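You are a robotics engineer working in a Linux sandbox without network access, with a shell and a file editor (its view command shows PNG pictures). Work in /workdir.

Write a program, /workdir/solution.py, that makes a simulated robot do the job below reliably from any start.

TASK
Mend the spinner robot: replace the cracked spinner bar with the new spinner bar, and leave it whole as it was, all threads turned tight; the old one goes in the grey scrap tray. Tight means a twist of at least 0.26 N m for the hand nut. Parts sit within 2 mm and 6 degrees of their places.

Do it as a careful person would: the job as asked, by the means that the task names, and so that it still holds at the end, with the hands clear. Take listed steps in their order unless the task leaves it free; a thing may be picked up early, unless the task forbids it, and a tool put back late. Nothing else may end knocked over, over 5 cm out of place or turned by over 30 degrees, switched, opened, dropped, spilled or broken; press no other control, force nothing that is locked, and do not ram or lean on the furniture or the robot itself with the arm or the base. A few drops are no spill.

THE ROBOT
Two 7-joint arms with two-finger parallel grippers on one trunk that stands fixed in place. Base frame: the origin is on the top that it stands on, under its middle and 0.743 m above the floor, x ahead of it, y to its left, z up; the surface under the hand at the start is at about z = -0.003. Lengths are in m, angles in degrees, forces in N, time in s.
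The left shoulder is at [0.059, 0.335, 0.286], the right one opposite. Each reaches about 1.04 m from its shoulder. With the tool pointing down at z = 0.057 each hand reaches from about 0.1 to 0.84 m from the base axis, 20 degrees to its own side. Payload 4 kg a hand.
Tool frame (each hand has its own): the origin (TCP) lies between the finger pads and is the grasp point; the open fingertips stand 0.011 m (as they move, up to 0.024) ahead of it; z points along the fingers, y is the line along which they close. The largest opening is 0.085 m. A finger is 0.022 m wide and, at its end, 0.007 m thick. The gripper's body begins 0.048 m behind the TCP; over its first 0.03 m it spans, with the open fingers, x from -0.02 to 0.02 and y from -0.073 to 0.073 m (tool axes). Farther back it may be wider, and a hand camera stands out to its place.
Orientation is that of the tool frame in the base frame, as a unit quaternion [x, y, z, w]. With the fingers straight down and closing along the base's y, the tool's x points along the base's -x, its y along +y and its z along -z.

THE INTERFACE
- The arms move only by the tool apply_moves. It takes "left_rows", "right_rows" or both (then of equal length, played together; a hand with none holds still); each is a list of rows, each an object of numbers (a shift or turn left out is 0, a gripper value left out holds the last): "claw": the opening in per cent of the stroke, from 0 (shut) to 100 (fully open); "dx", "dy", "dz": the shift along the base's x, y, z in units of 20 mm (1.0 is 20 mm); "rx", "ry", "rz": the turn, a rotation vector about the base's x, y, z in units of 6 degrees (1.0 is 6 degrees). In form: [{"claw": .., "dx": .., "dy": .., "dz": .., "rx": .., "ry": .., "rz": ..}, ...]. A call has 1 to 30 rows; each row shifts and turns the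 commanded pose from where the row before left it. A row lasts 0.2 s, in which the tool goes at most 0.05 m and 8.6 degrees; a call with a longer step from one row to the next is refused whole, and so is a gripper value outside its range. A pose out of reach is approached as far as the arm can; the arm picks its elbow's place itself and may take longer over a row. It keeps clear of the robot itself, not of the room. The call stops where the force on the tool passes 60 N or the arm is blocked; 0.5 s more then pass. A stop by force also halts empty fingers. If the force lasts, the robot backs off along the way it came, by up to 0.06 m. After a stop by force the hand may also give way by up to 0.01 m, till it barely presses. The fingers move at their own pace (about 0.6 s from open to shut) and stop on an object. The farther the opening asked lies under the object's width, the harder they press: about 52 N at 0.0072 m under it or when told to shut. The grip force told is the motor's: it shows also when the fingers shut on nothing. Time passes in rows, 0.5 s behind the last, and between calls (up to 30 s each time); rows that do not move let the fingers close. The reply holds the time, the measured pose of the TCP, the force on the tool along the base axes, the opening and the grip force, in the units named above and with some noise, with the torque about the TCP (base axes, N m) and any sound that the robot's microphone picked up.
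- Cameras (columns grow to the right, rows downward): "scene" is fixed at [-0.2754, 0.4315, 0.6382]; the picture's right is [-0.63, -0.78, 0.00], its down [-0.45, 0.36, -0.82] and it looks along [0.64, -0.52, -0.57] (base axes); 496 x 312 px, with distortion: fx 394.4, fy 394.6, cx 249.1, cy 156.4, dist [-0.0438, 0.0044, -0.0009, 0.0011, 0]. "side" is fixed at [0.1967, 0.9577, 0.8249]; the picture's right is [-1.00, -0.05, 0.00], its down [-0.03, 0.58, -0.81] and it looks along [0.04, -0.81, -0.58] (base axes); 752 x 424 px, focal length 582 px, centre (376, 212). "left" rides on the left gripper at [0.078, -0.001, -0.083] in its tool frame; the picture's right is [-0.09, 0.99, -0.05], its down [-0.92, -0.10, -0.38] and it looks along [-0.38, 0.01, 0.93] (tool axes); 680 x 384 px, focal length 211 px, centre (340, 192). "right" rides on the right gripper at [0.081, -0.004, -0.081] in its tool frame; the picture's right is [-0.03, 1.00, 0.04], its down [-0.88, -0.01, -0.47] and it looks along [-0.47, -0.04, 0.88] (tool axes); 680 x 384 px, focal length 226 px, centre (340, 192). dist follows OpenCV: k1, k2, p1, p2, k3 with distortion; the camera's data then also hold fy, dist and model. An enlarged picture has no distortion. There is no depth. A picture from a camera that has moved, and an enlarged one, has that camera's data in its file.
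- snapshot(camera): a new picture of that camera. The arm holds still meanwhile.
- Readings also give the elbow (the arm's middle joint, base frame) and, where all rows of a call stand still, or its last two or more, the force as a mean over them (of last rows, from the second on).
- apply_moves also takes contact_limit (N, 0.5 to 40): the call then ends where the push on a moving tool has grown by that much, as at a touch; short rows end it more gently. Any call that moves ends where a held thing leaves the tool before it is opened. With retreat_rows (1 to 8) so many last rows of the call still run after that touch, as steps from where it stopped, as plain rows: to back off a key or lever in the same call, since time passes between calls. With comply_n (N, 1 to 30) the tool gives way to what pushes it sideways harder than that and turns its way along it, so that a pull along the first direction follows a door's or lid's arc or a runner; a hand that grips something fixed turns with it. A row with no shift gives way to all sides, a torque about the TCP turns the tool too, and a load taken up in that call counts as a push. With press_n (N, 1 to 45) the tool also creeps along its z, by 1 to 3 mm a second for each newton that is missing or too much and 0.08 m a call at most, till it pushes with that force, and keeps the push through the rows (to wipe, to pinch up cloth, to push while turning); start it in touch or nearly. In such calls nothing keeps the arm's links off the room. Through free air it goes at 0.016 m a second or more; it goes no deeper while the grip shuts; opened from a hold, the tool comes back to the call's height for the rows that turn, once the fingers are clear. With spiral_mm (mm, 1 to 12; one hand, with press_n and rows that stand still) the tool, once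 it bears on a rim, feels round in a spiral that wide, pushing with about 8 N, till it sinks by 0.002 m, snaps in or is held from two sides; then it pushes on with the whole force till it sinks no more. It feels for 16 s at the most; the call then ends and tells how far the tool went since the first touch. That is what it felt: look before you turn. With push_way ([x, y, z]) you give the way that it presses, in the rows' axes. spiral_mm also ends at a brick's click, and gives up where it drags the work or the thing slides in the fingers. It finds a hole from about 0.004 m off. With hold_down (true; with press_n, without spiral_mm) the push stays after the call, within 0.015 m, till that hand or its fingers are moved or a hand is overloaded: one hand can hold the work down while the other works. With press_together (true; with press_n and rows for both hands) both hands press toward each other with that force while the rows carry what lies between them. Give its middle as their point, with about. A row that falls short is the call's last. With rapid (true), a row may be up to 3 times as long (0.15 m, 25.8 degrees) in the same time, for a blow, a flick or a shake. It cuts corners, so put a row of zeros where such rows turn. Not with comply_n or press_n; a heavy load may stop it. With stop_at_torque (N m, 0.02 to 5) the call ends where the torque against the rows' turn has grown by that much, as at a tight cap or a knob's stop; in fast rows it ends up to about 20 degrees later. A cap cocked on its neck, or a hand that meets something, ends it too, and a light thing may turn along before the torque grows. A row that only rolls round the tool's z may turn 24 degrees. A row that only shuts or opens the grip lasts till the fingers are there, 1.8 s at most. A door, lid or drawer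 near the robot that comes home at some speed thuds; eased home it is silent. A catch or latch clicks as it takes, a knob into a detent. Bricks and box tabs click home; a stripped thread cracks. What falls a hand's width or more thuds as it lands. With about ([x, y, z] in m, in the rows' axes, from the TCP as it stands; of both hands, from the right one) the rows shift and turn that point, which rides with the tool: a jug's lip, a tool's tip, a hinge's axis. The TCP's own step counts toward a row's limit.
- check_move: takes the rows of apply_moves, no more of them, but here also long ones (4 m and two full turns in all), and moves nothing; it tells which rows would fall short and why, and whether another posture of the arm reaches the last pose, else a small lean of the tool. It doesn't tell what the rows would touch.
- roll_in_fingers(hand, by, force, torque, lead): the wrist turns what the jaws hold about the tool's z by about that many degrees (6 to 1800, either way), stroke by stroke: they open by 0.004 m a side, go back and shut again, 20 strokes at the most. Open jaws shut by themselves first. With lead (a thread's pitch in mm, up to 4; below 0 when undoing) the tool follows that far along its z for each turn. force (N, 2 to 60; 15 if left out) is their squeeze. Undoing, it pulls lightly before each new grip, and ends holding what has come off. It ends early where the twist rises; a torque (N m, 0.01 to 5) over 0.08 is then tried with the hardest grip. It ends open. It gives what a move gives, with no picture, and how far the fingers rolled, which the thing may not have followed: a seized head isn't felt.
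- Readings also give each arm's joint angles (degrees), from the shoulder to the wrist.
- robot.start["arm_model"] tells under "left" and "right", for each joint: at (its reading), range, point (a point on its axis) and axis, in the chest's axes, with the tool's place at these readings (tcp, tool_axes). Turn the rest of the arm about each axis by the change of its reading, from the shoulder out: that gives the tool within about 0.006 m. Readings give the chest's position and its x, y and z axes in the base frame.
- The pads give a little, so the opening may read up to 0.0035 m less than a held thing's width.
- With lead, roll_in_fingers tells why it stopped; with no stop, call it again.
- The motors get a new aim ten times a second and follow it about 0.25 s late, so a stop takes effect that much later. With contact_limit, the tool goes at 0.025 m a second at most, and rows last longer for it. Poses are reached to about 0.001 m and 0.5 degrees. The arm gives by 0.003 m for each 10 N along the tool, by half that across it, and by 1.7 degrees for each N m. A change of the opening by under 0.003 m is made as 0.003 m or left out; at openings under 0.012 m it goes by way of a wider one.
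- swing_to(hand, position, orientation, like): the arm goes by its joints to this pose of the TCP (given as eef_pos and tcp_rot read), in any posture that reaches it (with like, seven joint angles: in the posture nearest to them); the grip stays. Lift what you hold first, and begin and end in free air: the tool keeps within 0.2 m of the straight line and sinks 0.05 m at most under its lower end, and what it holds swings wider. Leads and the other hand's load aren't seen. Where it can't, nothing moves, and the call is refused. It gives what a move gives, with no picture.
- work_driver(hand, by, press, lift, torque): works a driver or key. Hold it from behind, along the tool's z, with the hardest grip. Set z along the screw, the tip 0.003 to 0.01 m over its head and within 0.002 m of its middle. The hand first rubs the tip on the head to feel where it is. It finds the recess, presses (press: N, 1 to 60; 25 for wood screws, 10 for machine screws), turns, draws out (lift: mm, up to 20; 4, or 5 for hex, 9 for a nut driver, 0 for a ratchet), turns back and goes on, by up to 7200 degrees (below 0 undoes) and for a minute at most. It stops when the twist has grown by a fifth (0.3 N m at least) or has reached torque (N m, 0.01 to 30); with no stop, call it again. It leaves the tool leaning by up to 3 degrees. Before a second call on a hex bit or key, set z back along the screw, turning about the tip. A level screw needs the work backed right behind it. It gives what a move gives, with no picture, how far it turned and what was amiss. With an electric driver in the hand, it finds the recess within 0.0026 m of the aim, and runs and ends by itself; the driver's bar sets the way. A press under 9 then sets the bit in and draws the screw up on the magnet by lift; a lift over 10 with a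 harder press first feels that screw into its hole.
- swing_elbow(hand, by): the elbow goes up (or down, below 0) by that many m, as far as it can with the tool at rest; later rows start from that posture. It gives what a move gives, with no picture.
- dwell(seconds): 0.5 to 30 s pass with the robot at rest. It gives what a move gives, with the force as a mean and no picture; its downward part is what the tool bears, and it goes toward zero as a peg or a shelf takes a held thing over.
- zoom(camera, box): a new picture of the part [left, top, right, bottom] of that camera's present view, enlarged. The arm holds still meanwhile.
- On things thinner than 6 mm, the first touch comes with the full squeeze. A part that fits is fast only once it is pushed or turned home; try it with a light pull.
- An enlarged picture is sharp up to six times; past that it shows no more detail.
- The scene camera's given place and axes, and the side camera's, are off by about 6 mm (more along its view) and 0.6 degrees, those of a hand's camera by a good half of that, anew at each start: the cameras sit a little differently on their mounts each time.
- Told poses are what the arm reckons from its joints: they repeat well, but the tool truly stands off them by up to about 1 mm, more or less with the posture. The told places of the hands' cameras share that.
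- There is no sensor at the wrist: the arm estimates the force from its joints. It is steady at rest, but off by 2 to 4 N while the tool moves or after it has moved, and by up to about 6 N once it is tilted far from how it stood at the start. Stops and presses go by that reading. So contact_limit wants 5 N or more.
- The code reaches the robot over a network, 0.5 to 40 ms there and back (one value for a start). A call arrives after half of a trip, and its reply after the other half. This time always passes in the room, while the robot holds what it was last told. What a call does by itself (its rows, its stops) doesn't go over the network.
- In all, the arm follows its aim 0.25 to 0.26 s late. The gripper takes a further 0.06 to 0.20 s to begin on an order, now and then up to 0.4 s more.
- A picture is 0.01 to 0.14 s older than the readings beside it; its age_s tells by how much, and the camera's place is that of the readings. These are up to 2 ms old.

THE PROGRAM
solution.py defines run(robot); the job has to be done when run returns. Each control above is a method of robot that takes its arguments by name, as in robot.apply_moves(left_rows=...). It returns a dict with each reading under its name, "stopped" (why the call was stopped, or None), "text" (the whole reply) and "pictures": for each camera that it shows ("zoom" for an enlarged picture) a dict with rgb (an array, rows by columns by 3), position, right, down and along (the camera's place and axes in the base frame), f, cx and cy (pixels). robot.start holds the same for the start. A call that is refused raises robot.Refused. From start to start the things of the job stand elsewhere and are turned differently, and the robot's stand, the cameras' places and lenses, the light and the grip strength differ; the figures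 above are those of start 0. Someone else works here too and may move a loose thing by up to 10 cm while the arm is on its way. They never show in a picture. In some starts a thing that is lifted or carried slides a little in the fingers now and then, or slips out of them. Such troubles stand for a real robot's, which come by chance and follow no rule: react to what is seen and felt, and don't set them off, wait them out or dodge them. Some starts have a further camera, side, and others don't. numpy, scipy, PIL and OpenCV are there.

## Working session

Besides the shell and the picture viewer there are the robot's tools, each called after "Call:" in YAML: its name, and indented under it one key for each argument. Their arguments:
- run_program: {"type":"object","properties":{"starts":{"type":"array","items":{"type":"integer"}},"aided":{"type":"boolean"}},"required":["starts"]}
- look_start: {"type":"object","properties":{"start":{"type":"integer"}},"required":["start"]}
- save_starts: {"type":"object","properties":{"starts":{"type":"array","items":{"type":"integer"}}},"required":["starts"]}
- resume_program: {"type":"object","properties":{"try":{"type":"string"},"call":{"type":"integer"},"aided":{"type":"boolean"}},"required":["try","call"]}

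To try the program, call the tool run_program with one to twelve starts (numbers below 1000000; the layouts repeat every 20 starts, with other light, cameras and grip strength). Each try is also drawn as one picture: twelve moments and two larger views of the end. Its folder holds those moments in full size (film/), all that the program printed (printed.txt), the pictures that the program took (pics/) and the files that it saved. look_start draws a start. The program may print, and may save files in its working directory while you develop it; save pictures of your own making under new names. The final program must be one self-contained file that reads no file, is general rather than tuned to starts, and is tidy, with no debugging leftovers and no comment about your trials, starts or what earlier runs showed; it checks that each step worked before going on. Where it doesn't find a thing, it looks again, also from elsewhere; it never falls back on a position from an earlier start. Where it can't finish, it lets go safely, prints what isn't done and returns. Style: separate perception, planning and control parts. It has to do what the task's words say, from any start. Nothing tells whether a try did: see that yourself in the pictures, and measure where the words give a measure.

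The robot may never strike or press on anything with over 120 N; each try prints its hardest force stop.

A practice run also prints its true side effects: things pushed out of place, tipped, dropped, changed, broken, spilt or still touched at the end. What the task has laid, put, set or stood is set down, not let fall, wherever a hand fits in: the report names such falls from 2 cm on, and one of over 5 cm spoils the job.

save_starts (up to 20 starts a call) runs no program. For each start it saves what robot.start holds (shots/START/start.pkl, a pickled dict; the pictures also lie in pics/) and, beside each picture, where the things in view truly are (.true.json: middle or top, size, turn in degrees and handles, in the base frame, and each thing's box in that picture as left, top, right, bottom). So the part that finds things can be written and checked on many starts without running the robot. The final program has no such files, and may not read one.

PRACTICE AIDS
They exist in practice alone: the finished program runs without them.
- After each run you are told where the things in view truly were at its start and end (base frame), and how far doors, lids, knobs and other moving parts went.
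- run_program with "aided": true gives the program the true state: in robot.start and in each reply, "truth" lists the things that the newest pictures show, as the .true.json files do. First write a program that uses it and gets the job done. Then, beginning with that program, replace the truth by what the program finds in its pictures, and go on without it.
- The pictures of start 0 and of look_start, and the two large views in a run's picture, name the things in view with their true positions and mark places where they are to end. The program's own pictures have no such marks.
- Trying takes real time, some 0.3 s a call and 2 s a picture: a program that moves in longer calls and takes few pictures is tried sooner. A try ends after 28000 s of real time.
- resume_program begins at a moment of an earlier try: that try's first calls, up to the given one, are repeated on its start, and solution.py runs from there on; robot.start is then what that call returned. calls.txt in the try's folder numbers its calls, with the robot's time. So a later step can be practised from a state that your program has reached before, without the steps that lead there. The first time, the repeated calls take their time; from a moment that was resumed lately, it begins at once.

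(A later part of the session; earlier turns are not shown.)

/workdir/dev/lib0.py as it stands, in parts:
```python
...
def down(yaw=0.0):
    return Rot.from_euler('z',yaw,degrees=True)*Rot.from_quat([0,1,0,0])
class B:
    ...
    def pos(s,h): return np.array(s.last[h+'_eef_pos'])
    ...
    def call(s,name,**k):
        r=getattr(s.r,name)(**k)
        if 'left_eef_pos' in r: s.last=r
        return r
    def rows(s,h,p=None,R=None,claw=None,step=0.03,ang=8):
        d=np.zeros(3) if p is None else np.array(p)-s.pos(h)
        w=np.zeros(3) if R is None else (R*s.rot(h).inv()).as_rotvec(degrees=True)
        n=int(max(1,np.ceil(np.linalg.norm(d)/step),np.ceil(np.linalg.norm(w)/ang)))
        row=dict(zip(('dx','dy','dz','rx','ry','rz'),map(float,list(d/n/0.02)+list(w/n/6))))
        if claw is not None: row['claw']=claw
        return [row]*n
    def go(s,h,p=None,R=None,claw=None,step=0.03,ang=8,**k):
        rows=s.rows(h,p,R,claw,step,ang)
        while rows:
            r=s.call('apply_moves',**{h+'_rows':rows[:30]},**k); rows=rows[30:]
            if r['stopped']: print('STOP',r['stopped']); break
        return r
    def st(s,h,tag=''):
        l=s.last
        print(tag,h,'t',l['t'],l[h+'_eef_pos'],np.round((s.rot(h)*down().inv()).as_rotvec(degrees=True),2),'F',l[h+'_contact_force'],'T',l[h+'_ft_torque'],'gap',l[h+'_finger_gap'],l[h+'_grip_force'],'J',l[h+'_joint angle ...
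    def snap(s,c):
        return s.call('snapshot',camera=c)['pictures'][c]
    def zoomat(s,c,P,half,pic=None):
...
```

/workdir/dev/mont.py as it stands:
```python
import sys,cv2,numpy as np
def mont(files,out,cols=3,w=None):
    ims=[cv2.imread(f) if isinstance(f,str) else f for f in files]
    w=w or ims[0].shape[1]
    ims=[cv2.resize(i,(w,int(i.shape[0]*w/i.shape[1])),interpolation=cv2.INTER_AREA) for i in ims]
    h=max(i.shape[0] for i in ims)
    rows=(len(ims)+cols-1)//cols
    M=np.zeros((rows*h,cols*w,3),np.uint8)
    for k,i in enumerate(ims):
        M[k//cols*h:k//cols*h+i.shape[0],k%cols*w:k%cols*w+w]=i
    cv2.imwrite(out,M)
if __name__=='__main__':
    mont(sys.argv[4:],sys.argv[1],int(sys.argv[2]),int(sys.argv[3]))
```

```bash
cd /workdir; ls runs/002_start0 runs/002_start0/*/; cat runs/002_start0/calls.txt | cut -c1-200; head -c 5000 runs/002_start0/printed.txt
```

```text
runs/002_start0:
calls.txt
film
film.png
pics
printed.txt
solution.py

runs/002_start0/film/:
00_0s.png
01_0s.png
02_0s.png
03_5s.png
04_5s.png
05_5s.png
06_5s.png
07_5s.png
08_5s.png
09_9s.png
10_9s.png
11_9s.png

runs/002_start0/pics/:
000_left.json
000_left.png
000_right.json
000_right.png
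000_scene.json
000_scene.png
000_side.json
000_side.png
002_left.json
002_left.png
003_zoom.json
003_zoom.png
004_zoom.json
004_zoom.png
005_zoom.json
005_zoom.png
006_zoom.json
006_zoom.png
007_zoom.json
007_zoom.png
009_left.json
009_left.png
010_zoom.json
010_zoom.png
011_zoom.json
011_zoom.png
014_left.json
014_left.png
015_zoom.json
015_zoom.png
016_zoom.json
016_zoom.png
019_left.json
019_left.png
020_zoom.json
020_zoom.png
021_zoom.json
021_zoom.png
1 2.1 s apply_moves
2 2.1 s snapshot
3 2.1 s zoom
4 2.1 s zoom
5 2.2 s zoom
6 2.2 s zoom
7 2.2 s zoom
8 3.7 s apply_moves
9 3.8 s snapshot
10 3.8 s zoom
11 3.8 s zoom
12 5.1 s apply_moves
13 5.2 s snapshot
14 5.2 s zoom
15 5.2 s zoom
16 7.3 s apply_moves
17 8.8 s apply_moves
18 8.9 s snapshot
19 8.9 s zoom
20 8.9 s zoom
[{'name': 'spinner robot', 'centre': [0.357, 0.003, 0.055], 'size': [0.143, 0.125, 0.098], 'yaw': -48.0, 'tilt': 0, 'foot_top_z': [0.005, 0.104]}, {'name': 'new spinner bar', 'centre': [0.223, 0.175, 0.011], 'size': [0.143, 0.031, 0.015], 'yaw': -124.0, 'tilt': 8, 'foot_top_z': [-0.003, 0.025]}, {'name': 'clamp collar', 'centre': [0.361, 0.006, 0.073], 'size': [0.029, 0.029, 0.012], 'yaw': -48.0, 'tilt': 0, 'foot_top_z': [0.067, 0.079]}, {'name': 'hand nut', 'centre': [0.361, 0.006, 0.086], 'size': [0.037, 0.032, 0.014], 'yaw': -48.0, 'tilt': 0, 'foot_top_z': [0.079, 0.093]}, {'name': 'shaft cap', 'centre': [0.361, 0.006, 0.104], 'size': [0.017, 0.017, 0.017], 'yaw': -48.0, 'tilt': 0, 'foot_top_z': [0.095, 0.113]}, {'name': 'cracked spinner bar', 'centre': [0.361, 0.006, 0.063], 'size': [0.143, 0.031, 0.015], 'yaw': -48.0, 'tilt': 0, 'foot_top_z': [0.056, 0.071]}, {'name': 'grey scrap tray', 'top': [0.362, -0.211, 0.009], 'size': [0.208, 0.089], 'yaw': 73.0}, {'name': 'scrap tray', 'centre': [0.362, -0.211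, 0.018], 'size': [0.215, 0.095, 0.025], 'yaw': 73.0, 'tilt': 0, 'foot_top_z': [0.005, 0.03]}, {'name': 'spinner robot leaflet', 'centre': [0.614, -0.001, 0.129], 'size': [0.42, 0.193, 0.265], 'yaw': -88.0, 'tilt': 0, 'foot_top_z': [-0.003, 0.262]}, {'name': 'spinner work board', 'centre': [0.345, -0.017, 0.001], 'size': [0.616, 0.241, 0.009], 'yaw': -95.0, 'tilt': 0, 'foot_top_z': [-0.003, 0.005]}, {'name': 'grease tin', 'centre': [0.637, -0.481, 0.014], 'size': [0.06, 0.06, 0.035], 'yaw': -69.0, 'tilt': 0, 'foot_top_z': [-0.003, 0.032]}]
t: 2.1
left_eef_pos: [0.3305, 0.0001, 0.2998]
left_tcp_rot: [0.0, 0.954, 0.001, 0.301]
left_contact_force: [-1.2, 1.9, -1.9]
left_ft_torque: [-0.1, -0.02, -0.22]
left_finger_gap: 0.0853
left_grip_force: 0.0
left_joint angles: [49.2, 11.0, -29.2, 108.3, 45.7, 62.5, 80.2]
left_elbow: [0.115, 0.276, 0.6988]
right_eef_pos: [0.486, -0.2434, 0.2663]
right_tcp_rot: [0.0, 1.0, 0.001, 0.001]
right_contact_force: [0.0, -0.1, 0.1]
right_ft_torque: [0.02, 0.0, 0.01]
right_finger_gap: 0.0853
right_grip_force: 0.0
right_joint angles: [-30.3, 36.0, -70.7, 89.2, 34.4, 79.4, 136.6]
right_elbow: [0.265, -0.461, 0.6299]
left joints allow a turn about the tool's z of: [100.0, -260.0]
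chest position: [0.0, 0.0001, 0.2858]
chest axes: [[1.0, 0.0, 0.0], [0.0, 1.0, 0.0], [0.0, 0.0, 1.0]]
dict_keys(['stopped', 'text', 't', 'left_eef_pos', 'left_tcp_rot', 'left_contact_force', 'left_ft_torque', 'left_finger_gap', 'left_grip_force', 'left_joint angles', 'left_elbow', 'right_eef_pos', 'right_tcp_rot', 'right_contact_force', 'right_ft_torque', 'right_finger_gap', 'right_grip_force', 'right_joint angles', 'right_elbow', "left joints allow a turn about the tool's z of", 'chest position', 'chest axes', 'truth', 'pictures']) dict_keys([])
zoom [194.2 134.1 485.3 298.5] {'position': array([ 0.2188, -0.0009,  0.3229]), 'right': array([0.0442, 0.9949, 0.0906]), 'down': array([ 0.5377, -0.1001,  0.8372]), 'along': array([ 0.8419,  0.0117, -0.5394]), 'f': 493.9, 'cx': 340.6, 'cy': 135.2, 'age_s': 0.093, 'rgb': (384, 680, 3)}
zoom [222.8 149.2 352.5 222.5] {'position': array([ 0.2187, -0.0011,  0.3229]), 'right': array([0.0445, 0.9949, 0.0905]), 'down': array([ 0.5378, -0.1002,  0.8371]), 'along': array([ 0.8419,  0.0114, -0.5395]), 'f': 1107.6, 'cx': 614.2, 'cy': 224.2, 'age_s': 0.113, 'rgb': (384, 680, 3)}
zoom [230.7 214.1 358.8 286.4] {'position': array([ 0.2186, -0.0011,  0.3229]), 'right': array([0.0447, 0.9949, 0.0906]), 'down': array([ 0.5379, -0.1004,  0.837 ]), 'along': array([ 0.8418,  0.0113, -0.5396]), 'f': 1122.4, 'cx': 580.2, 'cy': -117.2, 'age_s': 0.1, 'rgb': (384, 680, 3)}
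zoom [320.1 139.8 449.  212.6] {'position': array([ 0.2186, -0.0011,  0.3229]), 'right': array([0.0448, 0.9949, 0.0908]), 'down': array([ 0.5379, -0.1006,  0.837 ]), 'along': array([ 0.8418,  0.0113, -0.5397]), 'f': 1115.2, 'cx': 105.0, 'cy': 275.3, 'age_s': 0.086, 'rgb': (384, 680, 3)}
zoom [326.7 204.4 454.1 276.3] {'position': array([ 0.2185, -0.0011,  0.3229]), 'right': array([0.0448, 0.9949, 0.0908]), 'down': array([ 0.5379, -0.1006,  0.837 ]), 'along': array([ 0.8418,  0.0113, -0.5397]), 'f': 1128.5, 'cx': 71.0, 'cy': -66.1, 'age_s': 0.106, 'rgb': (384, 680, 3)}
 left t 3.7 [0.2901, 0.0056, 0.1736] [  0.   -24.96   0.12] F [-1.8, 1.2, -1.1] T [-0.12, -0.1, -0.15] gap 0.0853 0.0 J [50.3, 20.4, -28.6, 119.3, 48.8, 47.9, 67.5] None
zoom [226.8 135.7 452.3 263.1] {'position': array([0.1845, 0.0048, 0.2154]), 'right': array([0.0575, 0.9953, 0.0779]), 'down': array([ 0.6746, -0.0963,  0.7319]), 'along': array([ 0.7359,  0.0105, -0.677 ]), 'f': 637.3, 'cx': 341.4, 'cy': 169.7, 'age_s': 0.106, 'rgb': (384, 680, 3)}
zoom [289.7 185.  392.4 243. ] {'position': array([0.1845, 0.0048, 0.2154]), 'right': array([0.0575, 0.9953, 0.078 ]), 'down': array([ 0.6747, -0.0964,  0.7318]), 'along': array([ 0.7358,  0.0105, -0.6771]), 'f': 1399.8, 'cx': 333.0, 'cy': 46.3, 'age_s': 0.092, 'rgb': (384, 680, 3)}
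 left t 5.1 [0.392, 0.0056, 0.16
```

```bash
cd /workdir; python3 - <<'E'
import sys; sys.path.insert(0,'dev')
from mont import *
p='runs/002_start0/pics/'
mont([cv2.imread(p+f'{i:03d}_zoom.png')[::-1,::-1] for i in (7,5,6,4)],'dev/a.png',2)
mont([cv2.imread(p+f'{i:03d}_zoom.png')[::-1,::-1] for i in (10,11,15,16,20,21)],'dev/b.png',2)
E
```

```text
(no output)
```

View /workdir/dev/a.png

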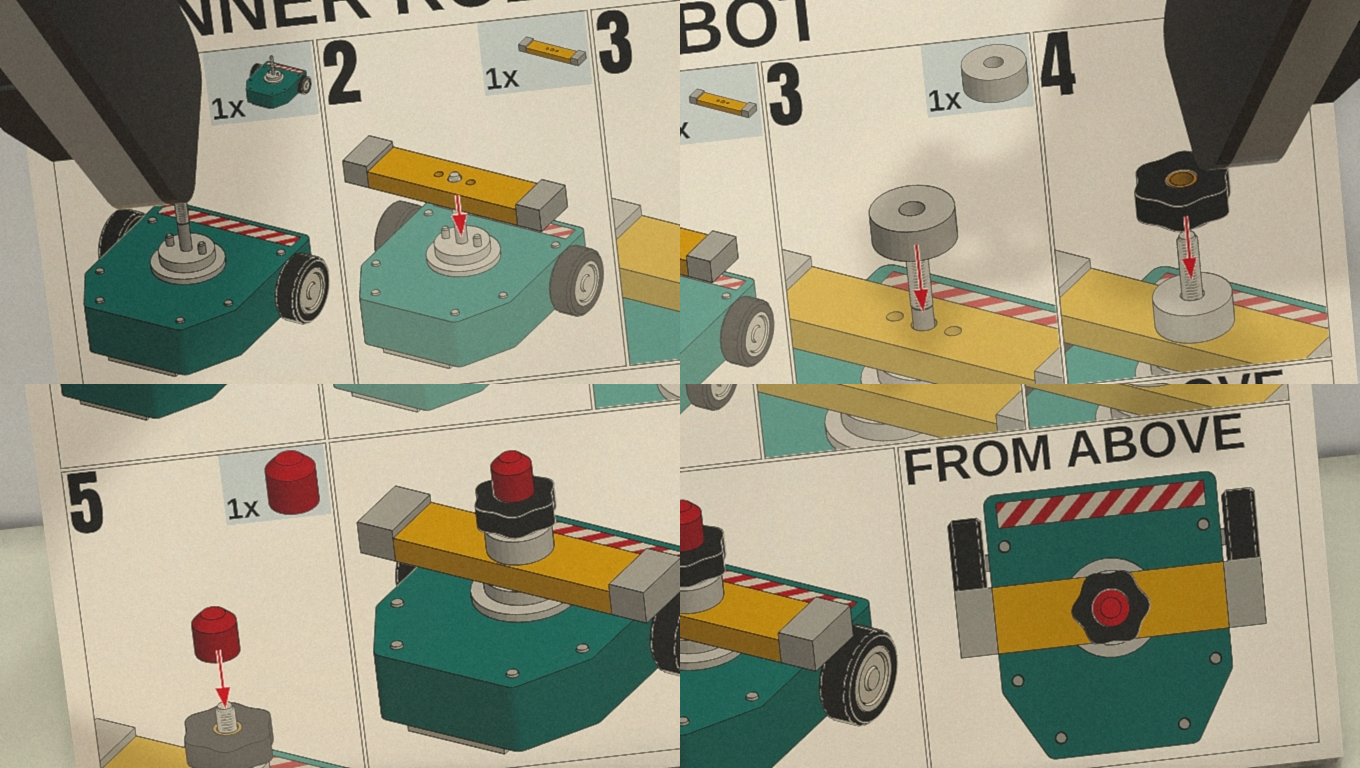

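View /workdir/dev/b.png

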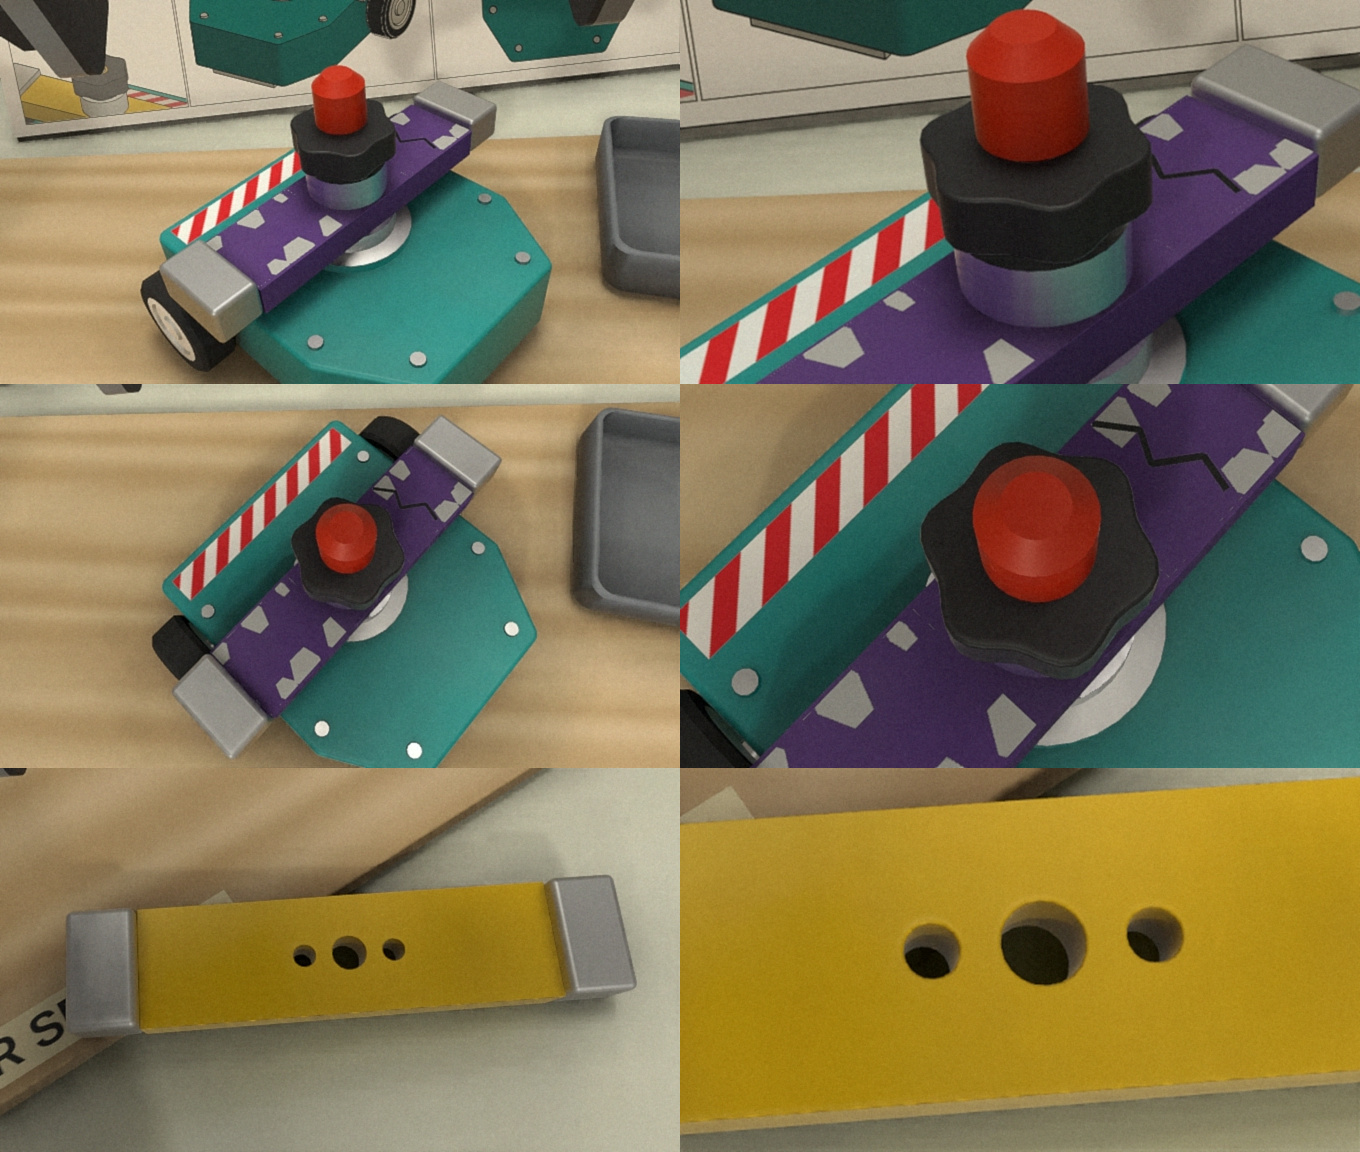

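```bash
cd /workdir; sed -i "s/        print('zoom',np.round.*//" dev/lib0.py; cat >> dev/lib0.py <<'E'
    def tr(s,*names):
        for t in s.last.get('truth',[]):
            if any(n in t['name'] for n in names) and 'leaflet' not in t['name']: print('    ',t['name'],t.get('centre'),t['yaw'],t.get('tilt'))
E
cat dev/lib0.py > solution.py; cat >> solution.py <<'E'
def run(robot):
    b=B(robot)
    T={t['name']:t for t in robot.start['truth']}
    c=np.array(T['shaft cap']['centre'])
    h='left'
    b.go(h,c+[0,0,0.07],down(),claw=50); b.st(h)
    b.go(h,c+[0,0,0.018],down(),step=0.01); b.st(h)
    b.call('dwell',seconds=1); b.st(h)
    b.call('apply_moves',left_rows=[{'claw':0}]); b.st(h)
    b.zoomat(h,c,0.03)
    for i in range(16):
        r=b.call('apply_moves',left_rows=[{'dz':0.05},{},{}]); b.st(h,i)
        if i%4==3: b.snap(h); b.tr('cap','spinner robot')
    print(r['text'])
    b.go(h,b.pos(h)+[0,0,0.03]); b.st(h)
    b.zoomat(h,c,0.04); b.tr('cap','spinner robot')
E
```

```text
(no output)
```

Call:
run_program:
  starts: [0,2]
  aided: true

```text
start 0: the program ran to its end; ended at 27 s after 29 calls; force stops 0; side effects: spinner cap is still touched; picture: runs/003_start0/film.png
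truly, at the start (base frame, m): spinner robot middle [0.357, 0.003, 0.055], turned -48.0 degrees; new spinner bar middle [0.223, 0.175, 0.011], turned -124.0 degrees; clamp collar middle [0.361, 0.006, 0.073], turned -48.0 degrees; hand nut middle [0.361, 0.006, 0.086], turned -48.0 degrees; shaft cap middle [0.361, 0.006, 0.104], turned -48.0 degrees; cracked spinner bar middle [0.361, 0.006, 0.063], turned -48.0 degrees; grey scrap tray top [0.362, -0.211, 0.009], turned 73.0 degrees; scrap tray middle [0.362, -0.211, 0.018], turned 73.0 degrees; spinner robot leaflet middle [0.614, -0.001, 0.129], turned -88.0 degrees; spinner work board middle [0.345, -0.017, 0.001], turned -95.0 degrees; grease tin middle [0.637, -0.481, 0.014], turned -69.0 degrees
truly, at the end (base frame, m): spinner robot middle [0.358, 0.003, 0.1], turned -48.0 degrees; new spinner bar middle [0.223, 0.175, 0.011], turned -124.0 degrees; clamp collar middle [0.361, 0.006, 0.119], turned -48.0 degrees; hand nut middle [0.361, 0.006, 0.132], turned -48.0 degrees; shaft cap middle [0.362, 0.006, 0.15], turned -48.0 degrees; cracked spinner bar middle [0.361, 0.006, 0.109], turned -48.0 degrees; grey scrap tray top [0.362, -0.211, 0.009], turned 73.0 degrees; spinner work board middle [0.345, -0.017, 0.001], turned -95.0 degrees; spinner robot leaflet middle [0.614, -0.001, 0.129], turned -88.0 degrees; scrap tray middle [0.362, -0.211, 0.018], turned 73.0 degrees; grease tin middle [0.637, -0.481, 0.014], turned -69.0 degrees
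7, 51.6, 110.4] None
9 left t 19.0 [0.3613, 0.0063, 0.1311] [0.   0.   0.11] F [-0.2, 0.4, -5.1] T [-0.16, 0.04, 0.01] gap 0.0172 51.3 J [23.6, 34.8, -35.1, 101.4, 24.7, 51.7, 110.5] None
10 left t 20.1 [0.3612, 0.0065, 0.133] [0.   0.   0.11] F [-0.1, 0.6, -4.9] T [-0.18, 0.06, -0.09] gap 0.0172 51.9 J [23.5, 34.6, -35.2, 101.3, 24.6, 51.9, 110.6] None
11 left t 21.2 [0.3612, 0.0066, 0.1335] [0.   0.   0.11] F [-0.3, 0.7, -4.9] T [-0.18, 0.07, -0.07] gap 0.0172 51.7 J [23.5, 34.6, -35.2, 101.3, 24.5, 52.0, 110.6] None
     spinner robot [0.358, 0.003, 0.066] -48.0 0
     shaft cap [0.362, 0.006, 0.116] -48.0 0
12 left t 22.4 [0.3611, 0.0065, 0.1345] [0.   0.   0.11] F [0.0, 1.0, -4.9] T [-0.21, 0.11, -0.08] gap 0.0172 51.9 J [23.4, 34.4, -35.3, 101.2, 24.4, 52.1, 110.7] None
13 left t 23.5 [0.3618, 0.0062, 0.1356] [0.   0.   0.11] F [-0.2, 0.8, -5.8] T [-0.24, 0.05, -0.02] gap 0.0172 51.9 J [23.4, 34.5, -35.3, 101.0, 24.4, 52.3, 110.7] None
14 left t 24.6 [0.3618, 0.0063, 0.1369] [0.   0.   0.11] F [-0.8, 1.1, -5.2] T [-0.31, -0.02, -0.11] gap 0.0172 52.3 J [23.3, 34.3, -35.4, 100.9, 24.3, 52.6, 110.8] None
15 left t 25.7 [0.3617, 0.0063, 0.1374] [0.   0.   0.11] F [-0.7, 1.2, -5.0] T [-0.33, -0.01, -0.09] gap 0.0172 51.7 J [23.3, 34.3, -35.4, 100.9, 24.2, 52.6, 110.9] None
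     spinner robot [0.358, 0.003, 0.07] -48.0 0
     shaft cap [0.362, 0.006, 0.12] -48.0 0
t: 25.7
left_eef_pos: [0.3617, 0.0063, 0.1374]
left_tcp_rot: [-0.001, 1.0, 0.0, 0.0]
left_contact_force: [-0.7, 1.2, -5.0]
left_mean force: [-0.6, 1.22, -5.14]
left_ft_torque: [-0.33, -0.01, -0.09]
left_finger_gap: 0.0172
left_grip_force: 51.7
left_joint angles: [23.3, 34.3, -35.4, 100.9, 24.2, 52.6, 110.9]
left_elbow: [0.2769, 0.244, 0.636]
right_eef_pos: [0.486, -0.2433, 0.2663]
right_tcp_rot: [0.0, 1.0, 0.001, 0.001]
right_contact_force: [0.2, 0.0, 0.1]
right_mean force: [0.1, 0.03, 0.05]
right_ft_torque: [0.0, 0.03, 0.02]
right_finger_gap: 0.0853
right_grip_force: 0.1
right_joint angles: [-30.3, 36.0, -70.7, 89.2, 34.4, 79.3, 136.6]
right_elbow: [0.264, -0.4609, 0.6301]
left joints allow a turn about the tool's z of: [100.0, -360.0]
chest position: [0.0, 0.0001, 0.2858]
chest axes: [[1.0, 0.0, -0.0001], [0.0, 1.0, 0.0], [0.0001, 0.0, 1.0]]
 left t 27.2 [0.3616, 0.0057, 0.1672] [0.   0.   0.11] F [0.1, 0.5, -4.1] T [-0.23, 0.01, 0.04] gap 0.0172 51.6 J [22.2, 31.9, -37.1, 98.4, 22.3, 57.2, 112.5] None
     spinner robot [0.358, 0.002, 0.1] -48.0 0
     shaft cap [0.362, 0.006, 0.149] -48.0 0

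start 2: the program ran to its end; ended at 27 s after 29 calls; force stops 0; side effects: spinner cap is still touched; picture: runs/003_start2/film.png
truly, at the start (base frame, m): spinner robot middle [0.35, 0.022, 0.052], turned -94.0 degrees; new spinner bar middle [0.248, 0.187, 0.011], turned -89.0 degrees; clamp collar middle [0.355, 0.021, 0.07], turned -94.0 degrees; hand nut middle [0.355, 0.021, 0.082], turned -94.0 degrees; shaft cap middle [0.355, 0.021, 0.1], turned -94.0 degrees; cracked spinner bar middle [0.355, 0.021, 0.06], turned -94.0 degrees; grey scrap tray top [0.323, -0.166, 0.008], turned 84.0 degrees; spinner robot leaflet middle [0.572, -0.026, 0.127], turned -91.0 degrees; scrap tray middle [0.323, -0.166, 0.017], turned 84.0 degrees; spinner work board middle [0.3, 0.028, -0.001], turned -98.0 degrees
truly, at the end (base frame, m): spinner robot middle [0.35, 0.022, 0.099], turned -94.0 degrees; new spinner bar middle [0.248, 0.187, 0.011], turned -89.0 degrees; clamp collar middle [0.355, 0.021, 0.117], turned -94.0 degrees; hand nut middle [0.355, 0.021, 0.13], turned -94.0 degrees; shaft cap middle [0.355, 0.021, 0.147], turned -94.0 degrees; cracked spinner bar middle [0.355, 0.021, 0.107], turned -94.0 degrees; grey scrap tray top [0.323, -0.166, 0.008], turned 84.0 degrees; spinner work board middle [0.3, 0.028, -0.001], turned -98.0 degrees; spinner robot leaflet middle [0.572, -0.026, 0.127], turned -91.0 degrees; scrap tray middle [0.323, -0.166, 0.017], turned 84.0 degrees
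8.8, 93.4] None
9 left t 19.7 [0.3561, 0.0211, 0.1274] [-0.23 -0.23 -0.23] F [1.0, -0.1, -5.7] T [-0.02, 0.05, -0.14] gap 0.0168 52.3 J [8.8, 43.6, -60.0, 104.3, 44.2, 58.9, 93.5] None
10 left t 20.8 [0.3561, 0.0213, 0.1289] [-0.23 -0.23 -0.23] F [0.8, -0.2, -5.0] T [0.04, 0.05, -0.16] gap 0.0168 52.7 J [8.8, 43.5, -60.1, 104.2, 44.1, 59.1, 93.6] None
11 left t 21.9 [0.3559, 0.0214, 0.1299] [-0.23 -0.23 -0.23] F [1.0, 1.0, -6.3] T [-0.14, 0.03, -0.14] gap 0.0168 52.2 J [8.7, 43.4, -60.2, 104.1, 44.0, 59.2, 93.7] None
     spinner robot [0.351, 0.021, 0.063] -94.0 0
     shaft cap [0.356, 0.021, 0.111] -94.0 0
12 left t 23.0 [0.356, 0.0215, 0.1311] [-0.23 -0.23 -0.23] F [0.2, 0.6, -5.9] T [-0.12, -0.09, -0.17] gap 0.0168 52.6 J [8.6, 43.3, -60.3, 104.0, 43.8, 59.3, 93.8] None
13 left t 24.2 [0.356, 0.0217, 0.1323] [-0.23 -0.23 -0.23] F [0.8, 0.7, -5.7] T [-0.08, 0.07, -0.24] gap 0.0168 52.8 J [8.6, 43.2, -60.4, 104.0, 43.7, 59.5, 93.9] None
14 left t 25.3 [0.356, 0.0217, 0.1322] [-0.23 -0.23 -0.23] F [0.9, 0.8, -5.6] T [-0.1, 0.08, -0.24] gap 0.0168 52.5 J [8.6, 43.2, -60.4, 104.0, 43.7, 59.5, 93.9] None
15 left t 26.4 [0.356, 0.0217, 0.1337] [-0.23 -0.23 -0.23] F [1.2, 0.5, -4.8] T [-0.05, 0.08, -0.21] gap 0.0168 52.7 J [8.5, 43.0, -60.5, 103.9, 43.6, 59.6, 94.0] None
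     spinner robot [0.351, 0.021, 0.067] -94.0 0
     shaft cap [0.356, 0.021, 0.115] -94.0 0
t: 26.4
left_eef_pos: [0.356, 0.0217, 0.1337]
left_tcp_rot: [0.002, 1.0, -0.002, 0.002]
left_contact_force: [1.2, 0.5, -4.8]
left_mean force: [1.16, 0.49, -4.73]
left_ft_torque: [-0.05, 0.08, -0.21]
left_finger_gap: 0.0168
left_grip_force: 52.7
left_joint angles: [8.5, 43.0, -60.5, 103.9, 43.6, 59.6, 94.0]
left_elbow: [0.3411, 0.297, 0.5972]
right_eef_pos: [0.4387, -0.1379, 0.3352]
right_tcp_rot: [0.0, 1.0, 0.0, 0.0]
right_contact_force: [0.1, 0.1, -0.2]
right_mean force: [0.09, 0.09, -0.07]
right_ft_torque: [-0.02, 0.0, 0.01]
right_finger_gap: 0.0852
right_grip_force: 0.0
right_joint angles: [0.2, 19.7, -38.2, 81.8, 12.1, 82.7, 141.7]
right_elbow: [0.1979, -0.3359, 0.683]
left joints allow a turn about the tool's z of: [100.0, -360.0]
chest position: [0.0, -0.0001, 0.2858]
chest axes: [[1.0, 0.0, -0.0001], [0.0, 1.0, 0.0], [0.0001, 0.0, 1.0]]
 left t 27.1 [0.3554, 0.0219, 0.1658] [-0.23 -0.23 -0.23] F [1.4, -0.2, -6.6] T [-0.05, 0.14, -0.08] gap 0.0168 52.8 J [7.0, 40.4, -63.1, 101.5, 40.3, 63.7, 96.5] None
     spinner robot [0.35, 0.022, 0.099] -94.0 0
     shaft cap [0.355, 0.021, 0.147] -94.0 0
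```

```bash
cd /workdir; cat >> dev/lib0.py <<'E'
def slant(phi,t):
    u=np.array([np.cos(np.radians(phi)),np.sin(np.radians(phi)),0]); t=np.radians(t); Z=np.array([0,0,1.])
    z=-u*np.sin(t)-Z*np.cos(t); x=u*np.cos(t)-Z*np.sin(t)
    return Rot.from_matrix(np.c_[x,np.cross(z,x),z]),u,z
E
cat dev/lib0.py > solution.py; cat >> solution.py <<'E'
def run(robot):
    b=B(robot)
    T={t['name']:t for t in robot.start['truth']}
    c=np.array(T['shaft cap']['centre']); bar=np.array(T['cracked spinner bar']['centre']); phi=T['cracked spinner bar']['yaw']
    h='left'
    R,u,z=slant(phi,48)
    tip=bar+u*0.032+[0,0,-0.005]
    p=tip-z*0.023
    b.go('right',p-z*0.08,R,claw=65); b.st('right')
    b.go('right',p,R,step=0.01); b.st('right')
    b.call('apply_moves',right_rows=[{'claw':0}]); b.st('right')
    b.go(h,c+[0,0,0.10],down(-20),claw=45); b.st(h)
    print(b.call('check_move',left_rows=b.rows(h,c+[0,0,0.018]))['text'][:600])
    b.go(h,c+[0,0,0.018],down(-20),step=0.01); b.st(h)
    print(b.call('check_move',left_rows=[{'rz':2}]*25))
    b.zoomat('side',c,0.13); b.zoomat('scene',c,0.13); b.snap('right')
    b.call('apply_moves',right_rows=[{'dz':-0.1},{},{}]); b.st('right')
    b.call('apply_moves',left_rows=[{'claw':0}]); b.st(h)
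    b.zoomat(h,c,0.03)
    for i in range(20):
        r=b.call('apply_moves',left_rows=[{'dz':0.05},{},{}]); print(i,r['left_eef_pos'][2],r['left_mean force'],r['right_contact_force'],r['stopped'],[ (k,r[k]) for k in r if 'sound' in k or 'heard' in k])
        if i%5==4: b.snap(h); b.tr('cap','spinner robot')
    b.go(h,b.pos(h)+[0,0,0.03]); b.st(h)
    b.zoomat(h,c,0.04); b.tr('cap','spinner robot'); b.zoomat('right',c,0.03)
E
```

```text
(no output)
```

Call:
run_program:
  starts: [2]
  aided: true

```text
start 2: the program ran to its end; ended at 38 s after 45 calls; force stops 0; side effects: spinner worn is still touched; spinner cap is still touched; picture: runs/004_start2/film.png
truly, at the start (base frame, m): spinner robot middle [0.35, 0.022, 0.052], turned -94.0 degrees; new spinner bar middle [0.248, 0.187, 0.011], turned -89.0 degrees; clamp collar middle [0.355, 0.021, 0.07], turned -94.0 degrees; hand nut middle [0.355, 0.021, 0.082], turned -94.0 degrees; shaft cap middle [0.355, 0.021, 0.1], turned -94.0 degrees; cracked spinner bar middle [0.355, 0.021, 0.06], turned -94.0 degrees; grey scrap tray top [0.323, -0.166, 0.008], turned 84.0 degrees; spinner robot leaflet middle [0.572, -0.026, 0.127], turned -91.0 degrees; scrap tray middle [0.323, -0.166, 0.017], turned 84.0 degrees; spinner work board middle [0.3, 0.028, -0.001], turned -98.0 degrees
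truly, at the end (base frame, m): spinner robot middle [0.351, 0.021, 0.052], turned -94.0 degrees; new spinner bar middle [0.248, 0.187, 0.011], turned -89.0 degrees; clamp collar middle [0.356, 0.021, 0.07], turned -94.0 degrees; hand nut middle [0.356, 0.021, 0.082], turned -94.0 degrees; shaft cap middle [0.355, 0.021, 0.151], turned -93.0 degrees; cracked spinner bar middle [0.356, 0.021, 0.06], turned -94.0 degrees; grey scrap tray top [0.323, -0.166, 0.008], turned 84.0 degrees; spinner work board middle [0.3, 0.028, -0.001], turned -98.0 degrees; scrap tray middle [0.323, -0.166, 0.017], turned 84.0 degrees; spinner robot leaflet middle [0.572, -0.026, 0.127], turned -91.0 degrees
: [0.3, 0.028, -0.001], 'size': [0.636, 0.256, 0.009], 'yaw': -98.0, 'tilt': 0, 'foot_top_z': [-0.005, 0.004]}, {'name': 'scrap tray', 'centre': [0.323, -0.166, 0.017], 'size': [0.189, 0.094, 0.026], 'yaw': 84.0, 'tilt': 0, 'foot_top_z': [0.004, 0.03]}, {'name': 'spinner robot leaflet', 'centre': [0.572, -0.026, 0.127], 'size': [0.42, 0.193, 0.265], 'yaw': -91.0, 'tilt': 0, 'foot_top_z': [-0.005, 0.26]}], 'pictures': {}}
 right t 13.3 [0.3524, -0.028, 0.0704] [ 35.56 -38.67  80.7 ] F [0.2, 0.4, 6.2] T [-0.08, 0.34, 0.09] gap 0.03 52.4 J [30.3, 44.6, 21.2, 137.9, 73.8, -62.1, 175.6] None
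 left t 14.5 [0.355, 0.0221, 0.1187] [  0.    -0.35 -19.92] F [1.8, 2.5, 0.4] T [0.05, -0.11, -0.08] gap 0.0168 52.7 J [7.7, 46.7, -63.5, 105.0, 48.8, 60.5, 109.1] None
0 0.1187 [1.95, 2.5, -0.66] [-0.4, -0.3, 7.1] None []
1 0.1188 [0.85, 2.09, -4.3] [-0.6, 0.1, 6.3] None []
2 0.1229 [1.1, 2.36, -2.9] [-0.6, -0.1, 5.9] None [('heard', 'pop')]
3 0.1234 [0.13, 2.97, -0.98] [-0.5, 0.1, 5.9] None []
4 0.1242 [0.16, 2.94, -1.06] [-0.6, 0.1, 6.0] None []
     spinner robot [0.351, 0.021, 0.052] -93.0 0
     shaft cap [0.356, 0.02, 0.105] -94.0 0
5 0.1256 [0.24, 2.44, -1.52] [-0.4, -0.2, 6.0] None []
6 0.126 [0.25, 2.32, -1.65] [-0.4, 0.0, 6.1] None []
7 0.1273 [0.86, 0.33, -1.09] [-0.5, -0.1, 6.0] None []
8 0.1282 [0.67, 0.29, -0.34] [0.3, -0.1, 5.8] None []
9 0.1296 [1.73, 0.71, 0.05] [-0.7, 0.4, 5.9] None []
     spinner robot [0.351, 0.021, 0.052] -94.0 0
     shaft cap [0.356, 0.02, 0.111] -94.0 0
10 0.1301 [1.32, 0.28, -0.02] [-0.2, 0.2, 5.7] None []
11 0.1311 [0.69, 0.9, -0.21] [0.1, -0.4, 6.5] None []
12 0.1324 [0.42, 0.65, -0.34] [-0.9, 0.3, 6.0] None []
13 0.1332 [0.96, 0.46, -0.42] [-0.3, 0.5, 5.8] None []
14 0.1341 [0.53, 0.63, 0.32] [-0.1, 0.5, 5.8] None []
     spinner robot [0.351, 0.021, 0.052] -94.0 0
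     shaft cap [0.356, 0.02, 0.116] -93.0 0
15 0.1351 [0.53, -0.17, -1.02] [-0.4, 0.1, 6.2] None []
16 0.1363 [-0.14, 0.21, -0.78] [-0.1, 0.0, 6.3] None []
17 0.137 [0.31, -0.42, -0.64] [0.4, -0.3, 6.2] None []
18 0.1381 [0.35, 0.2, -1.36] [0.3, 0.0, 5.8] None []
19 0.139 [0.97, 0.49, -0.96] [-0.4, 0.6, 5.8] None []
     spinner robot [0.351, 0.021, 0.052] -94.0 0
     shaft cap [0.356, 0.02, 0.121] -93.0 0
 left t 37.9 [0.3545, 0.0213, 0.1695] [ -0.12  -0.35 -19.92] F [0.4, 0.0, 0.6] T [-0.08, -0.11, -0.22] gap 0.0168 53.3 J [5.0, 43.4, -68.9, 101.2, 44.3, 67.2, 112.4] None
     spinner robot [0.351, 0.021, 0.052] -94.0 0
     shaft cap [0.355, 0.02, 0.151] -93.0 0
```

```bash
cd /workdir; head -12 runs/004_start2/printed.txt | cut -c1-900; python3 dev/mont.py dev/a.png 2 680 $(ls runs/004_start2/pics/*zoom.png) $(ls runs/004_start2/pics/*right.png | tail -1)
```

```text
 right t 3.4 [0.3469, -0.0874, 0.1234] [ 36.07 -38.65  80.54] F [1.4, 1.6, -0.8] T [0.2, 0.43, -0.07] gap 0.0552 0.1 J [-41.1, 56.7, -66.8, 137.7, 84.1, 2.8, 176.4] None
 right t 5.8 [0.3528, -0.0278, 0.0709] [ 35.52 -38.49  80.74] F [0.3, 0.1, 1.1] T [0.08, 0.38, -0.06] gap 0.0552 0.2 J [29.4, 44.3, 19.9, 137.8, 73.6, -61.0, 175.7] None
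 right t 7.4 [0.3522, -0.0279, 0.0704] [ 35.52 -38.49  80.74] F [-0.5, 1.1, 1.6] T [-0.05, 0.3, -0.02] gap 0.03 52.3 J [29.3, 44.4, 19.8, 137.9, 73.5, -61.1, 175.9] None
 left t 9.8 [0.3547, 0.0206, 0.1987] [  0.35   0.23 -19.92] F [1.3, 1.1, -0.4] T [-0.19, 0.09, 0.01] gap 0.0389 0.2 J [4.7, 41.5, -70.3, 97.6, 41.0, 71.7, 115.2] None
every row is in reach
 left t 12.1 [0.3546, 0.0208, 0.1182] [ -0.12  -0.23 -19.92] F [1.0, 0.1, 0.3] T [0.01, -0.07, -0.05] gap 0.0389 0.0 J [7.7, 46.8, -63.5, 105.0, 48.8, 60.4, 109.1] None
{'stopped': None, 'text': 'every row is in reach', 'every row is in reach': '', 'truth': [{'name': 'spinner robot', 'centre': [0.351, 0.022, 0.052], 'size': [0.14, 0.123, 0.096], 'yaw': -94.0, 'tilt': 0, 'foot_top_z': [0.004, 0.1]}, {'name': 'new spinner bar', 'centre': [0.248, 0.187, 0.011], 'size': [0.14, 0.03, 0.015], 'yaw': -89.0, 'tilt': 0, 'foot_top_z': [0.004, 0.019]}, {'name': 'clamp collar', 'centre': [0.356, 0.021, 0.07], 'size': [0.028, 0.028, 0.011], 'yaw': -94.0, 'tilt': 0, 'foot_top_z': [0.064, 0.075]}, {'name': 'hand nut', 'centre': [0.356, 0.021, 0.082], 'size': [0.036, 0.031, 0.014], 'yaw': -94.0, 'tilt': 0, 'foot_top_z': [0.075, 0.09]}, {'name': 'shaft cap', 'centre': [0.356, 0.021, 0.1], 'size': [0.017, 0.017, 0.017], 'yaw': -94.0, 'tilt': 0, 'foot_top_z': [0.092, 0.109]}, {'name': 'cracked spinner bar', 'centre': [0.356, 0.021, 0.06], 'size': [0.14, 0.03, 0.015], 'yaw
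 right t 13.3 [0.3524, -0.028, 0.0704] [ 35.56 -38.67  80.7 ] F [0.2, 0.4, 6.2] T [-0.08, 0.34, 0.09] gap 0.03 52.4 J [30.3, 44.6, 21.2, 137.9, 73.8, -62.1, 175.6] None
 left t 14.5 [0.355, 0.0221, 0.1187] [  0.    -0.35 -19.92] F [1.8, 2.5, 0.4] T [0.05, -0.11, -0.08] gap 0.0168 52.7 J [7.7, 46.7, -63.5, 105.0, 48.8, 60.5, 109.1] None
0 0.1187 [1.95, 2.5, -0.66] [-0.4, -0.3, 7.1] None []
1 0.1188 [0.85, 2.09, -4.3] [-0.6, 0.1, 6.3] None []
2 0.1229 [1.1, 2.36, -2.9] [-0.6, -0.1, 5.9] None [('heard', 'pop')]
```

View /workdir/dev/a.png

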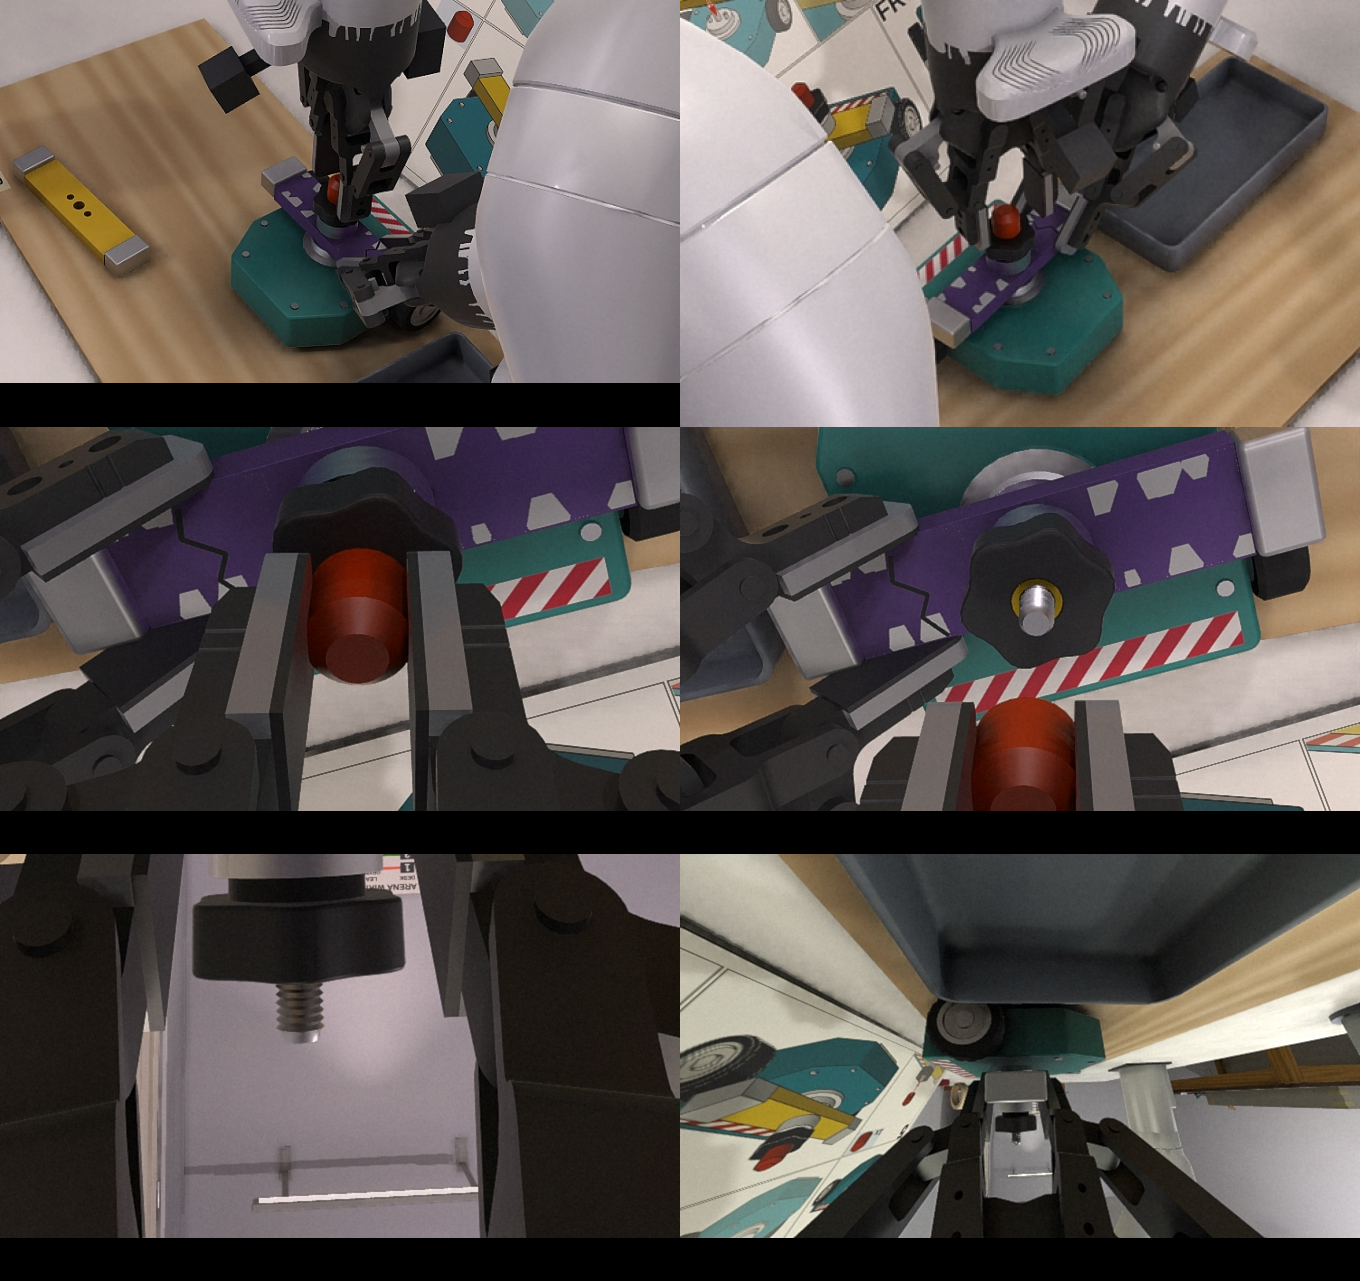

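```bash
cd /workdir; cat dev/lib0.py > solution.py; cat >> solution.py <<'E'
def short(r,h='left'):
    R=Rot.from_quat(r[h+'_tcp_rot'])
    return f"{r[h+'_eef_pos']} yaw {(R*down().inv()).as_rotvec(degrees=True)[2]:.1f} F{r[h+'_contact_force']} Tz {r[h+'_ft_torque'][2]} gap {r[h+'_finger_gap']} {r['stopped'] or ''} {r.get('heard','')}"
def run(robot):
    b=B(robot); h='left'
    R,u,z=slant(-94,48)
    b.call('apply_moves',right_rows=[{'dz':0.1},{'claw':65}])
    b.go('right',b.pos('right')-z*0.05+[0,0,0.1]); b.go('right',b.pos('right')+[0.1,-0.2,0.1])
    b.go(h,[0.36,0.14,0.15],down()); b.go(h,[0.36,0.14,0.04])
    r=b.go(h,[0.36,0.14,0.025],step=0.001,contact_limit=5); print(short(r))
    b.call('apply_moves',left_rows=[{'claw':55}]); b.go(h,[0.36,0.14,0.16])
    c=np.array([0.3555,0.0212,0.1015])
    b.go(h,c+[0,0,0.06],down(-34)); b.go(h,c,step=0.01)
    b.call('apply_moves',left_rows=[{'claw':0}]); print(short(b.last)); b.zoomat(h,c-[0,0,0.015],0.03)
    for i in range(6):
        r=b.call('apply_moves',left_rows=[{'rz':0.25},{},{}]); print(i,short(r))
    b.snap(h); b.tr('nut','spinner robot')
    r=b.call('apply_moves',left_rows=[{'dz':-0.15},{'dz':-0.15},{},{}]); print(short(r))
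    for i in range(8):
        r=b.call('apply_moves',left_rows=[{'rz':0.25},{},{}]); print(i,short(r))
    b.snap(h); b.tr('nut','spinner robot')
    for i in range(6):
        r=b.call('apply_moves',left_rows=[{'rz':1.4},{},{}]); print(i,short(r))
    b.snap(h); b.tr('nut','spinner robot')
    r=b.call('apply_moves',left_rows=[{'dz':0.15},{'dz':0.15},{},{}]); print(short(r))
    for i in range(3):
        r=b.call('roll_in_fingers',hand=h,by=-720,lead=-1.5); print(short(r)); print([l for l in r['text'].split('\n') if not l.startswith(('left_','right_','chest'))])
        b.zoomat(h,c-[0,0,0.015],0.03); b.tr('nut','spinner robot')
E
```

```text
(no output)
```

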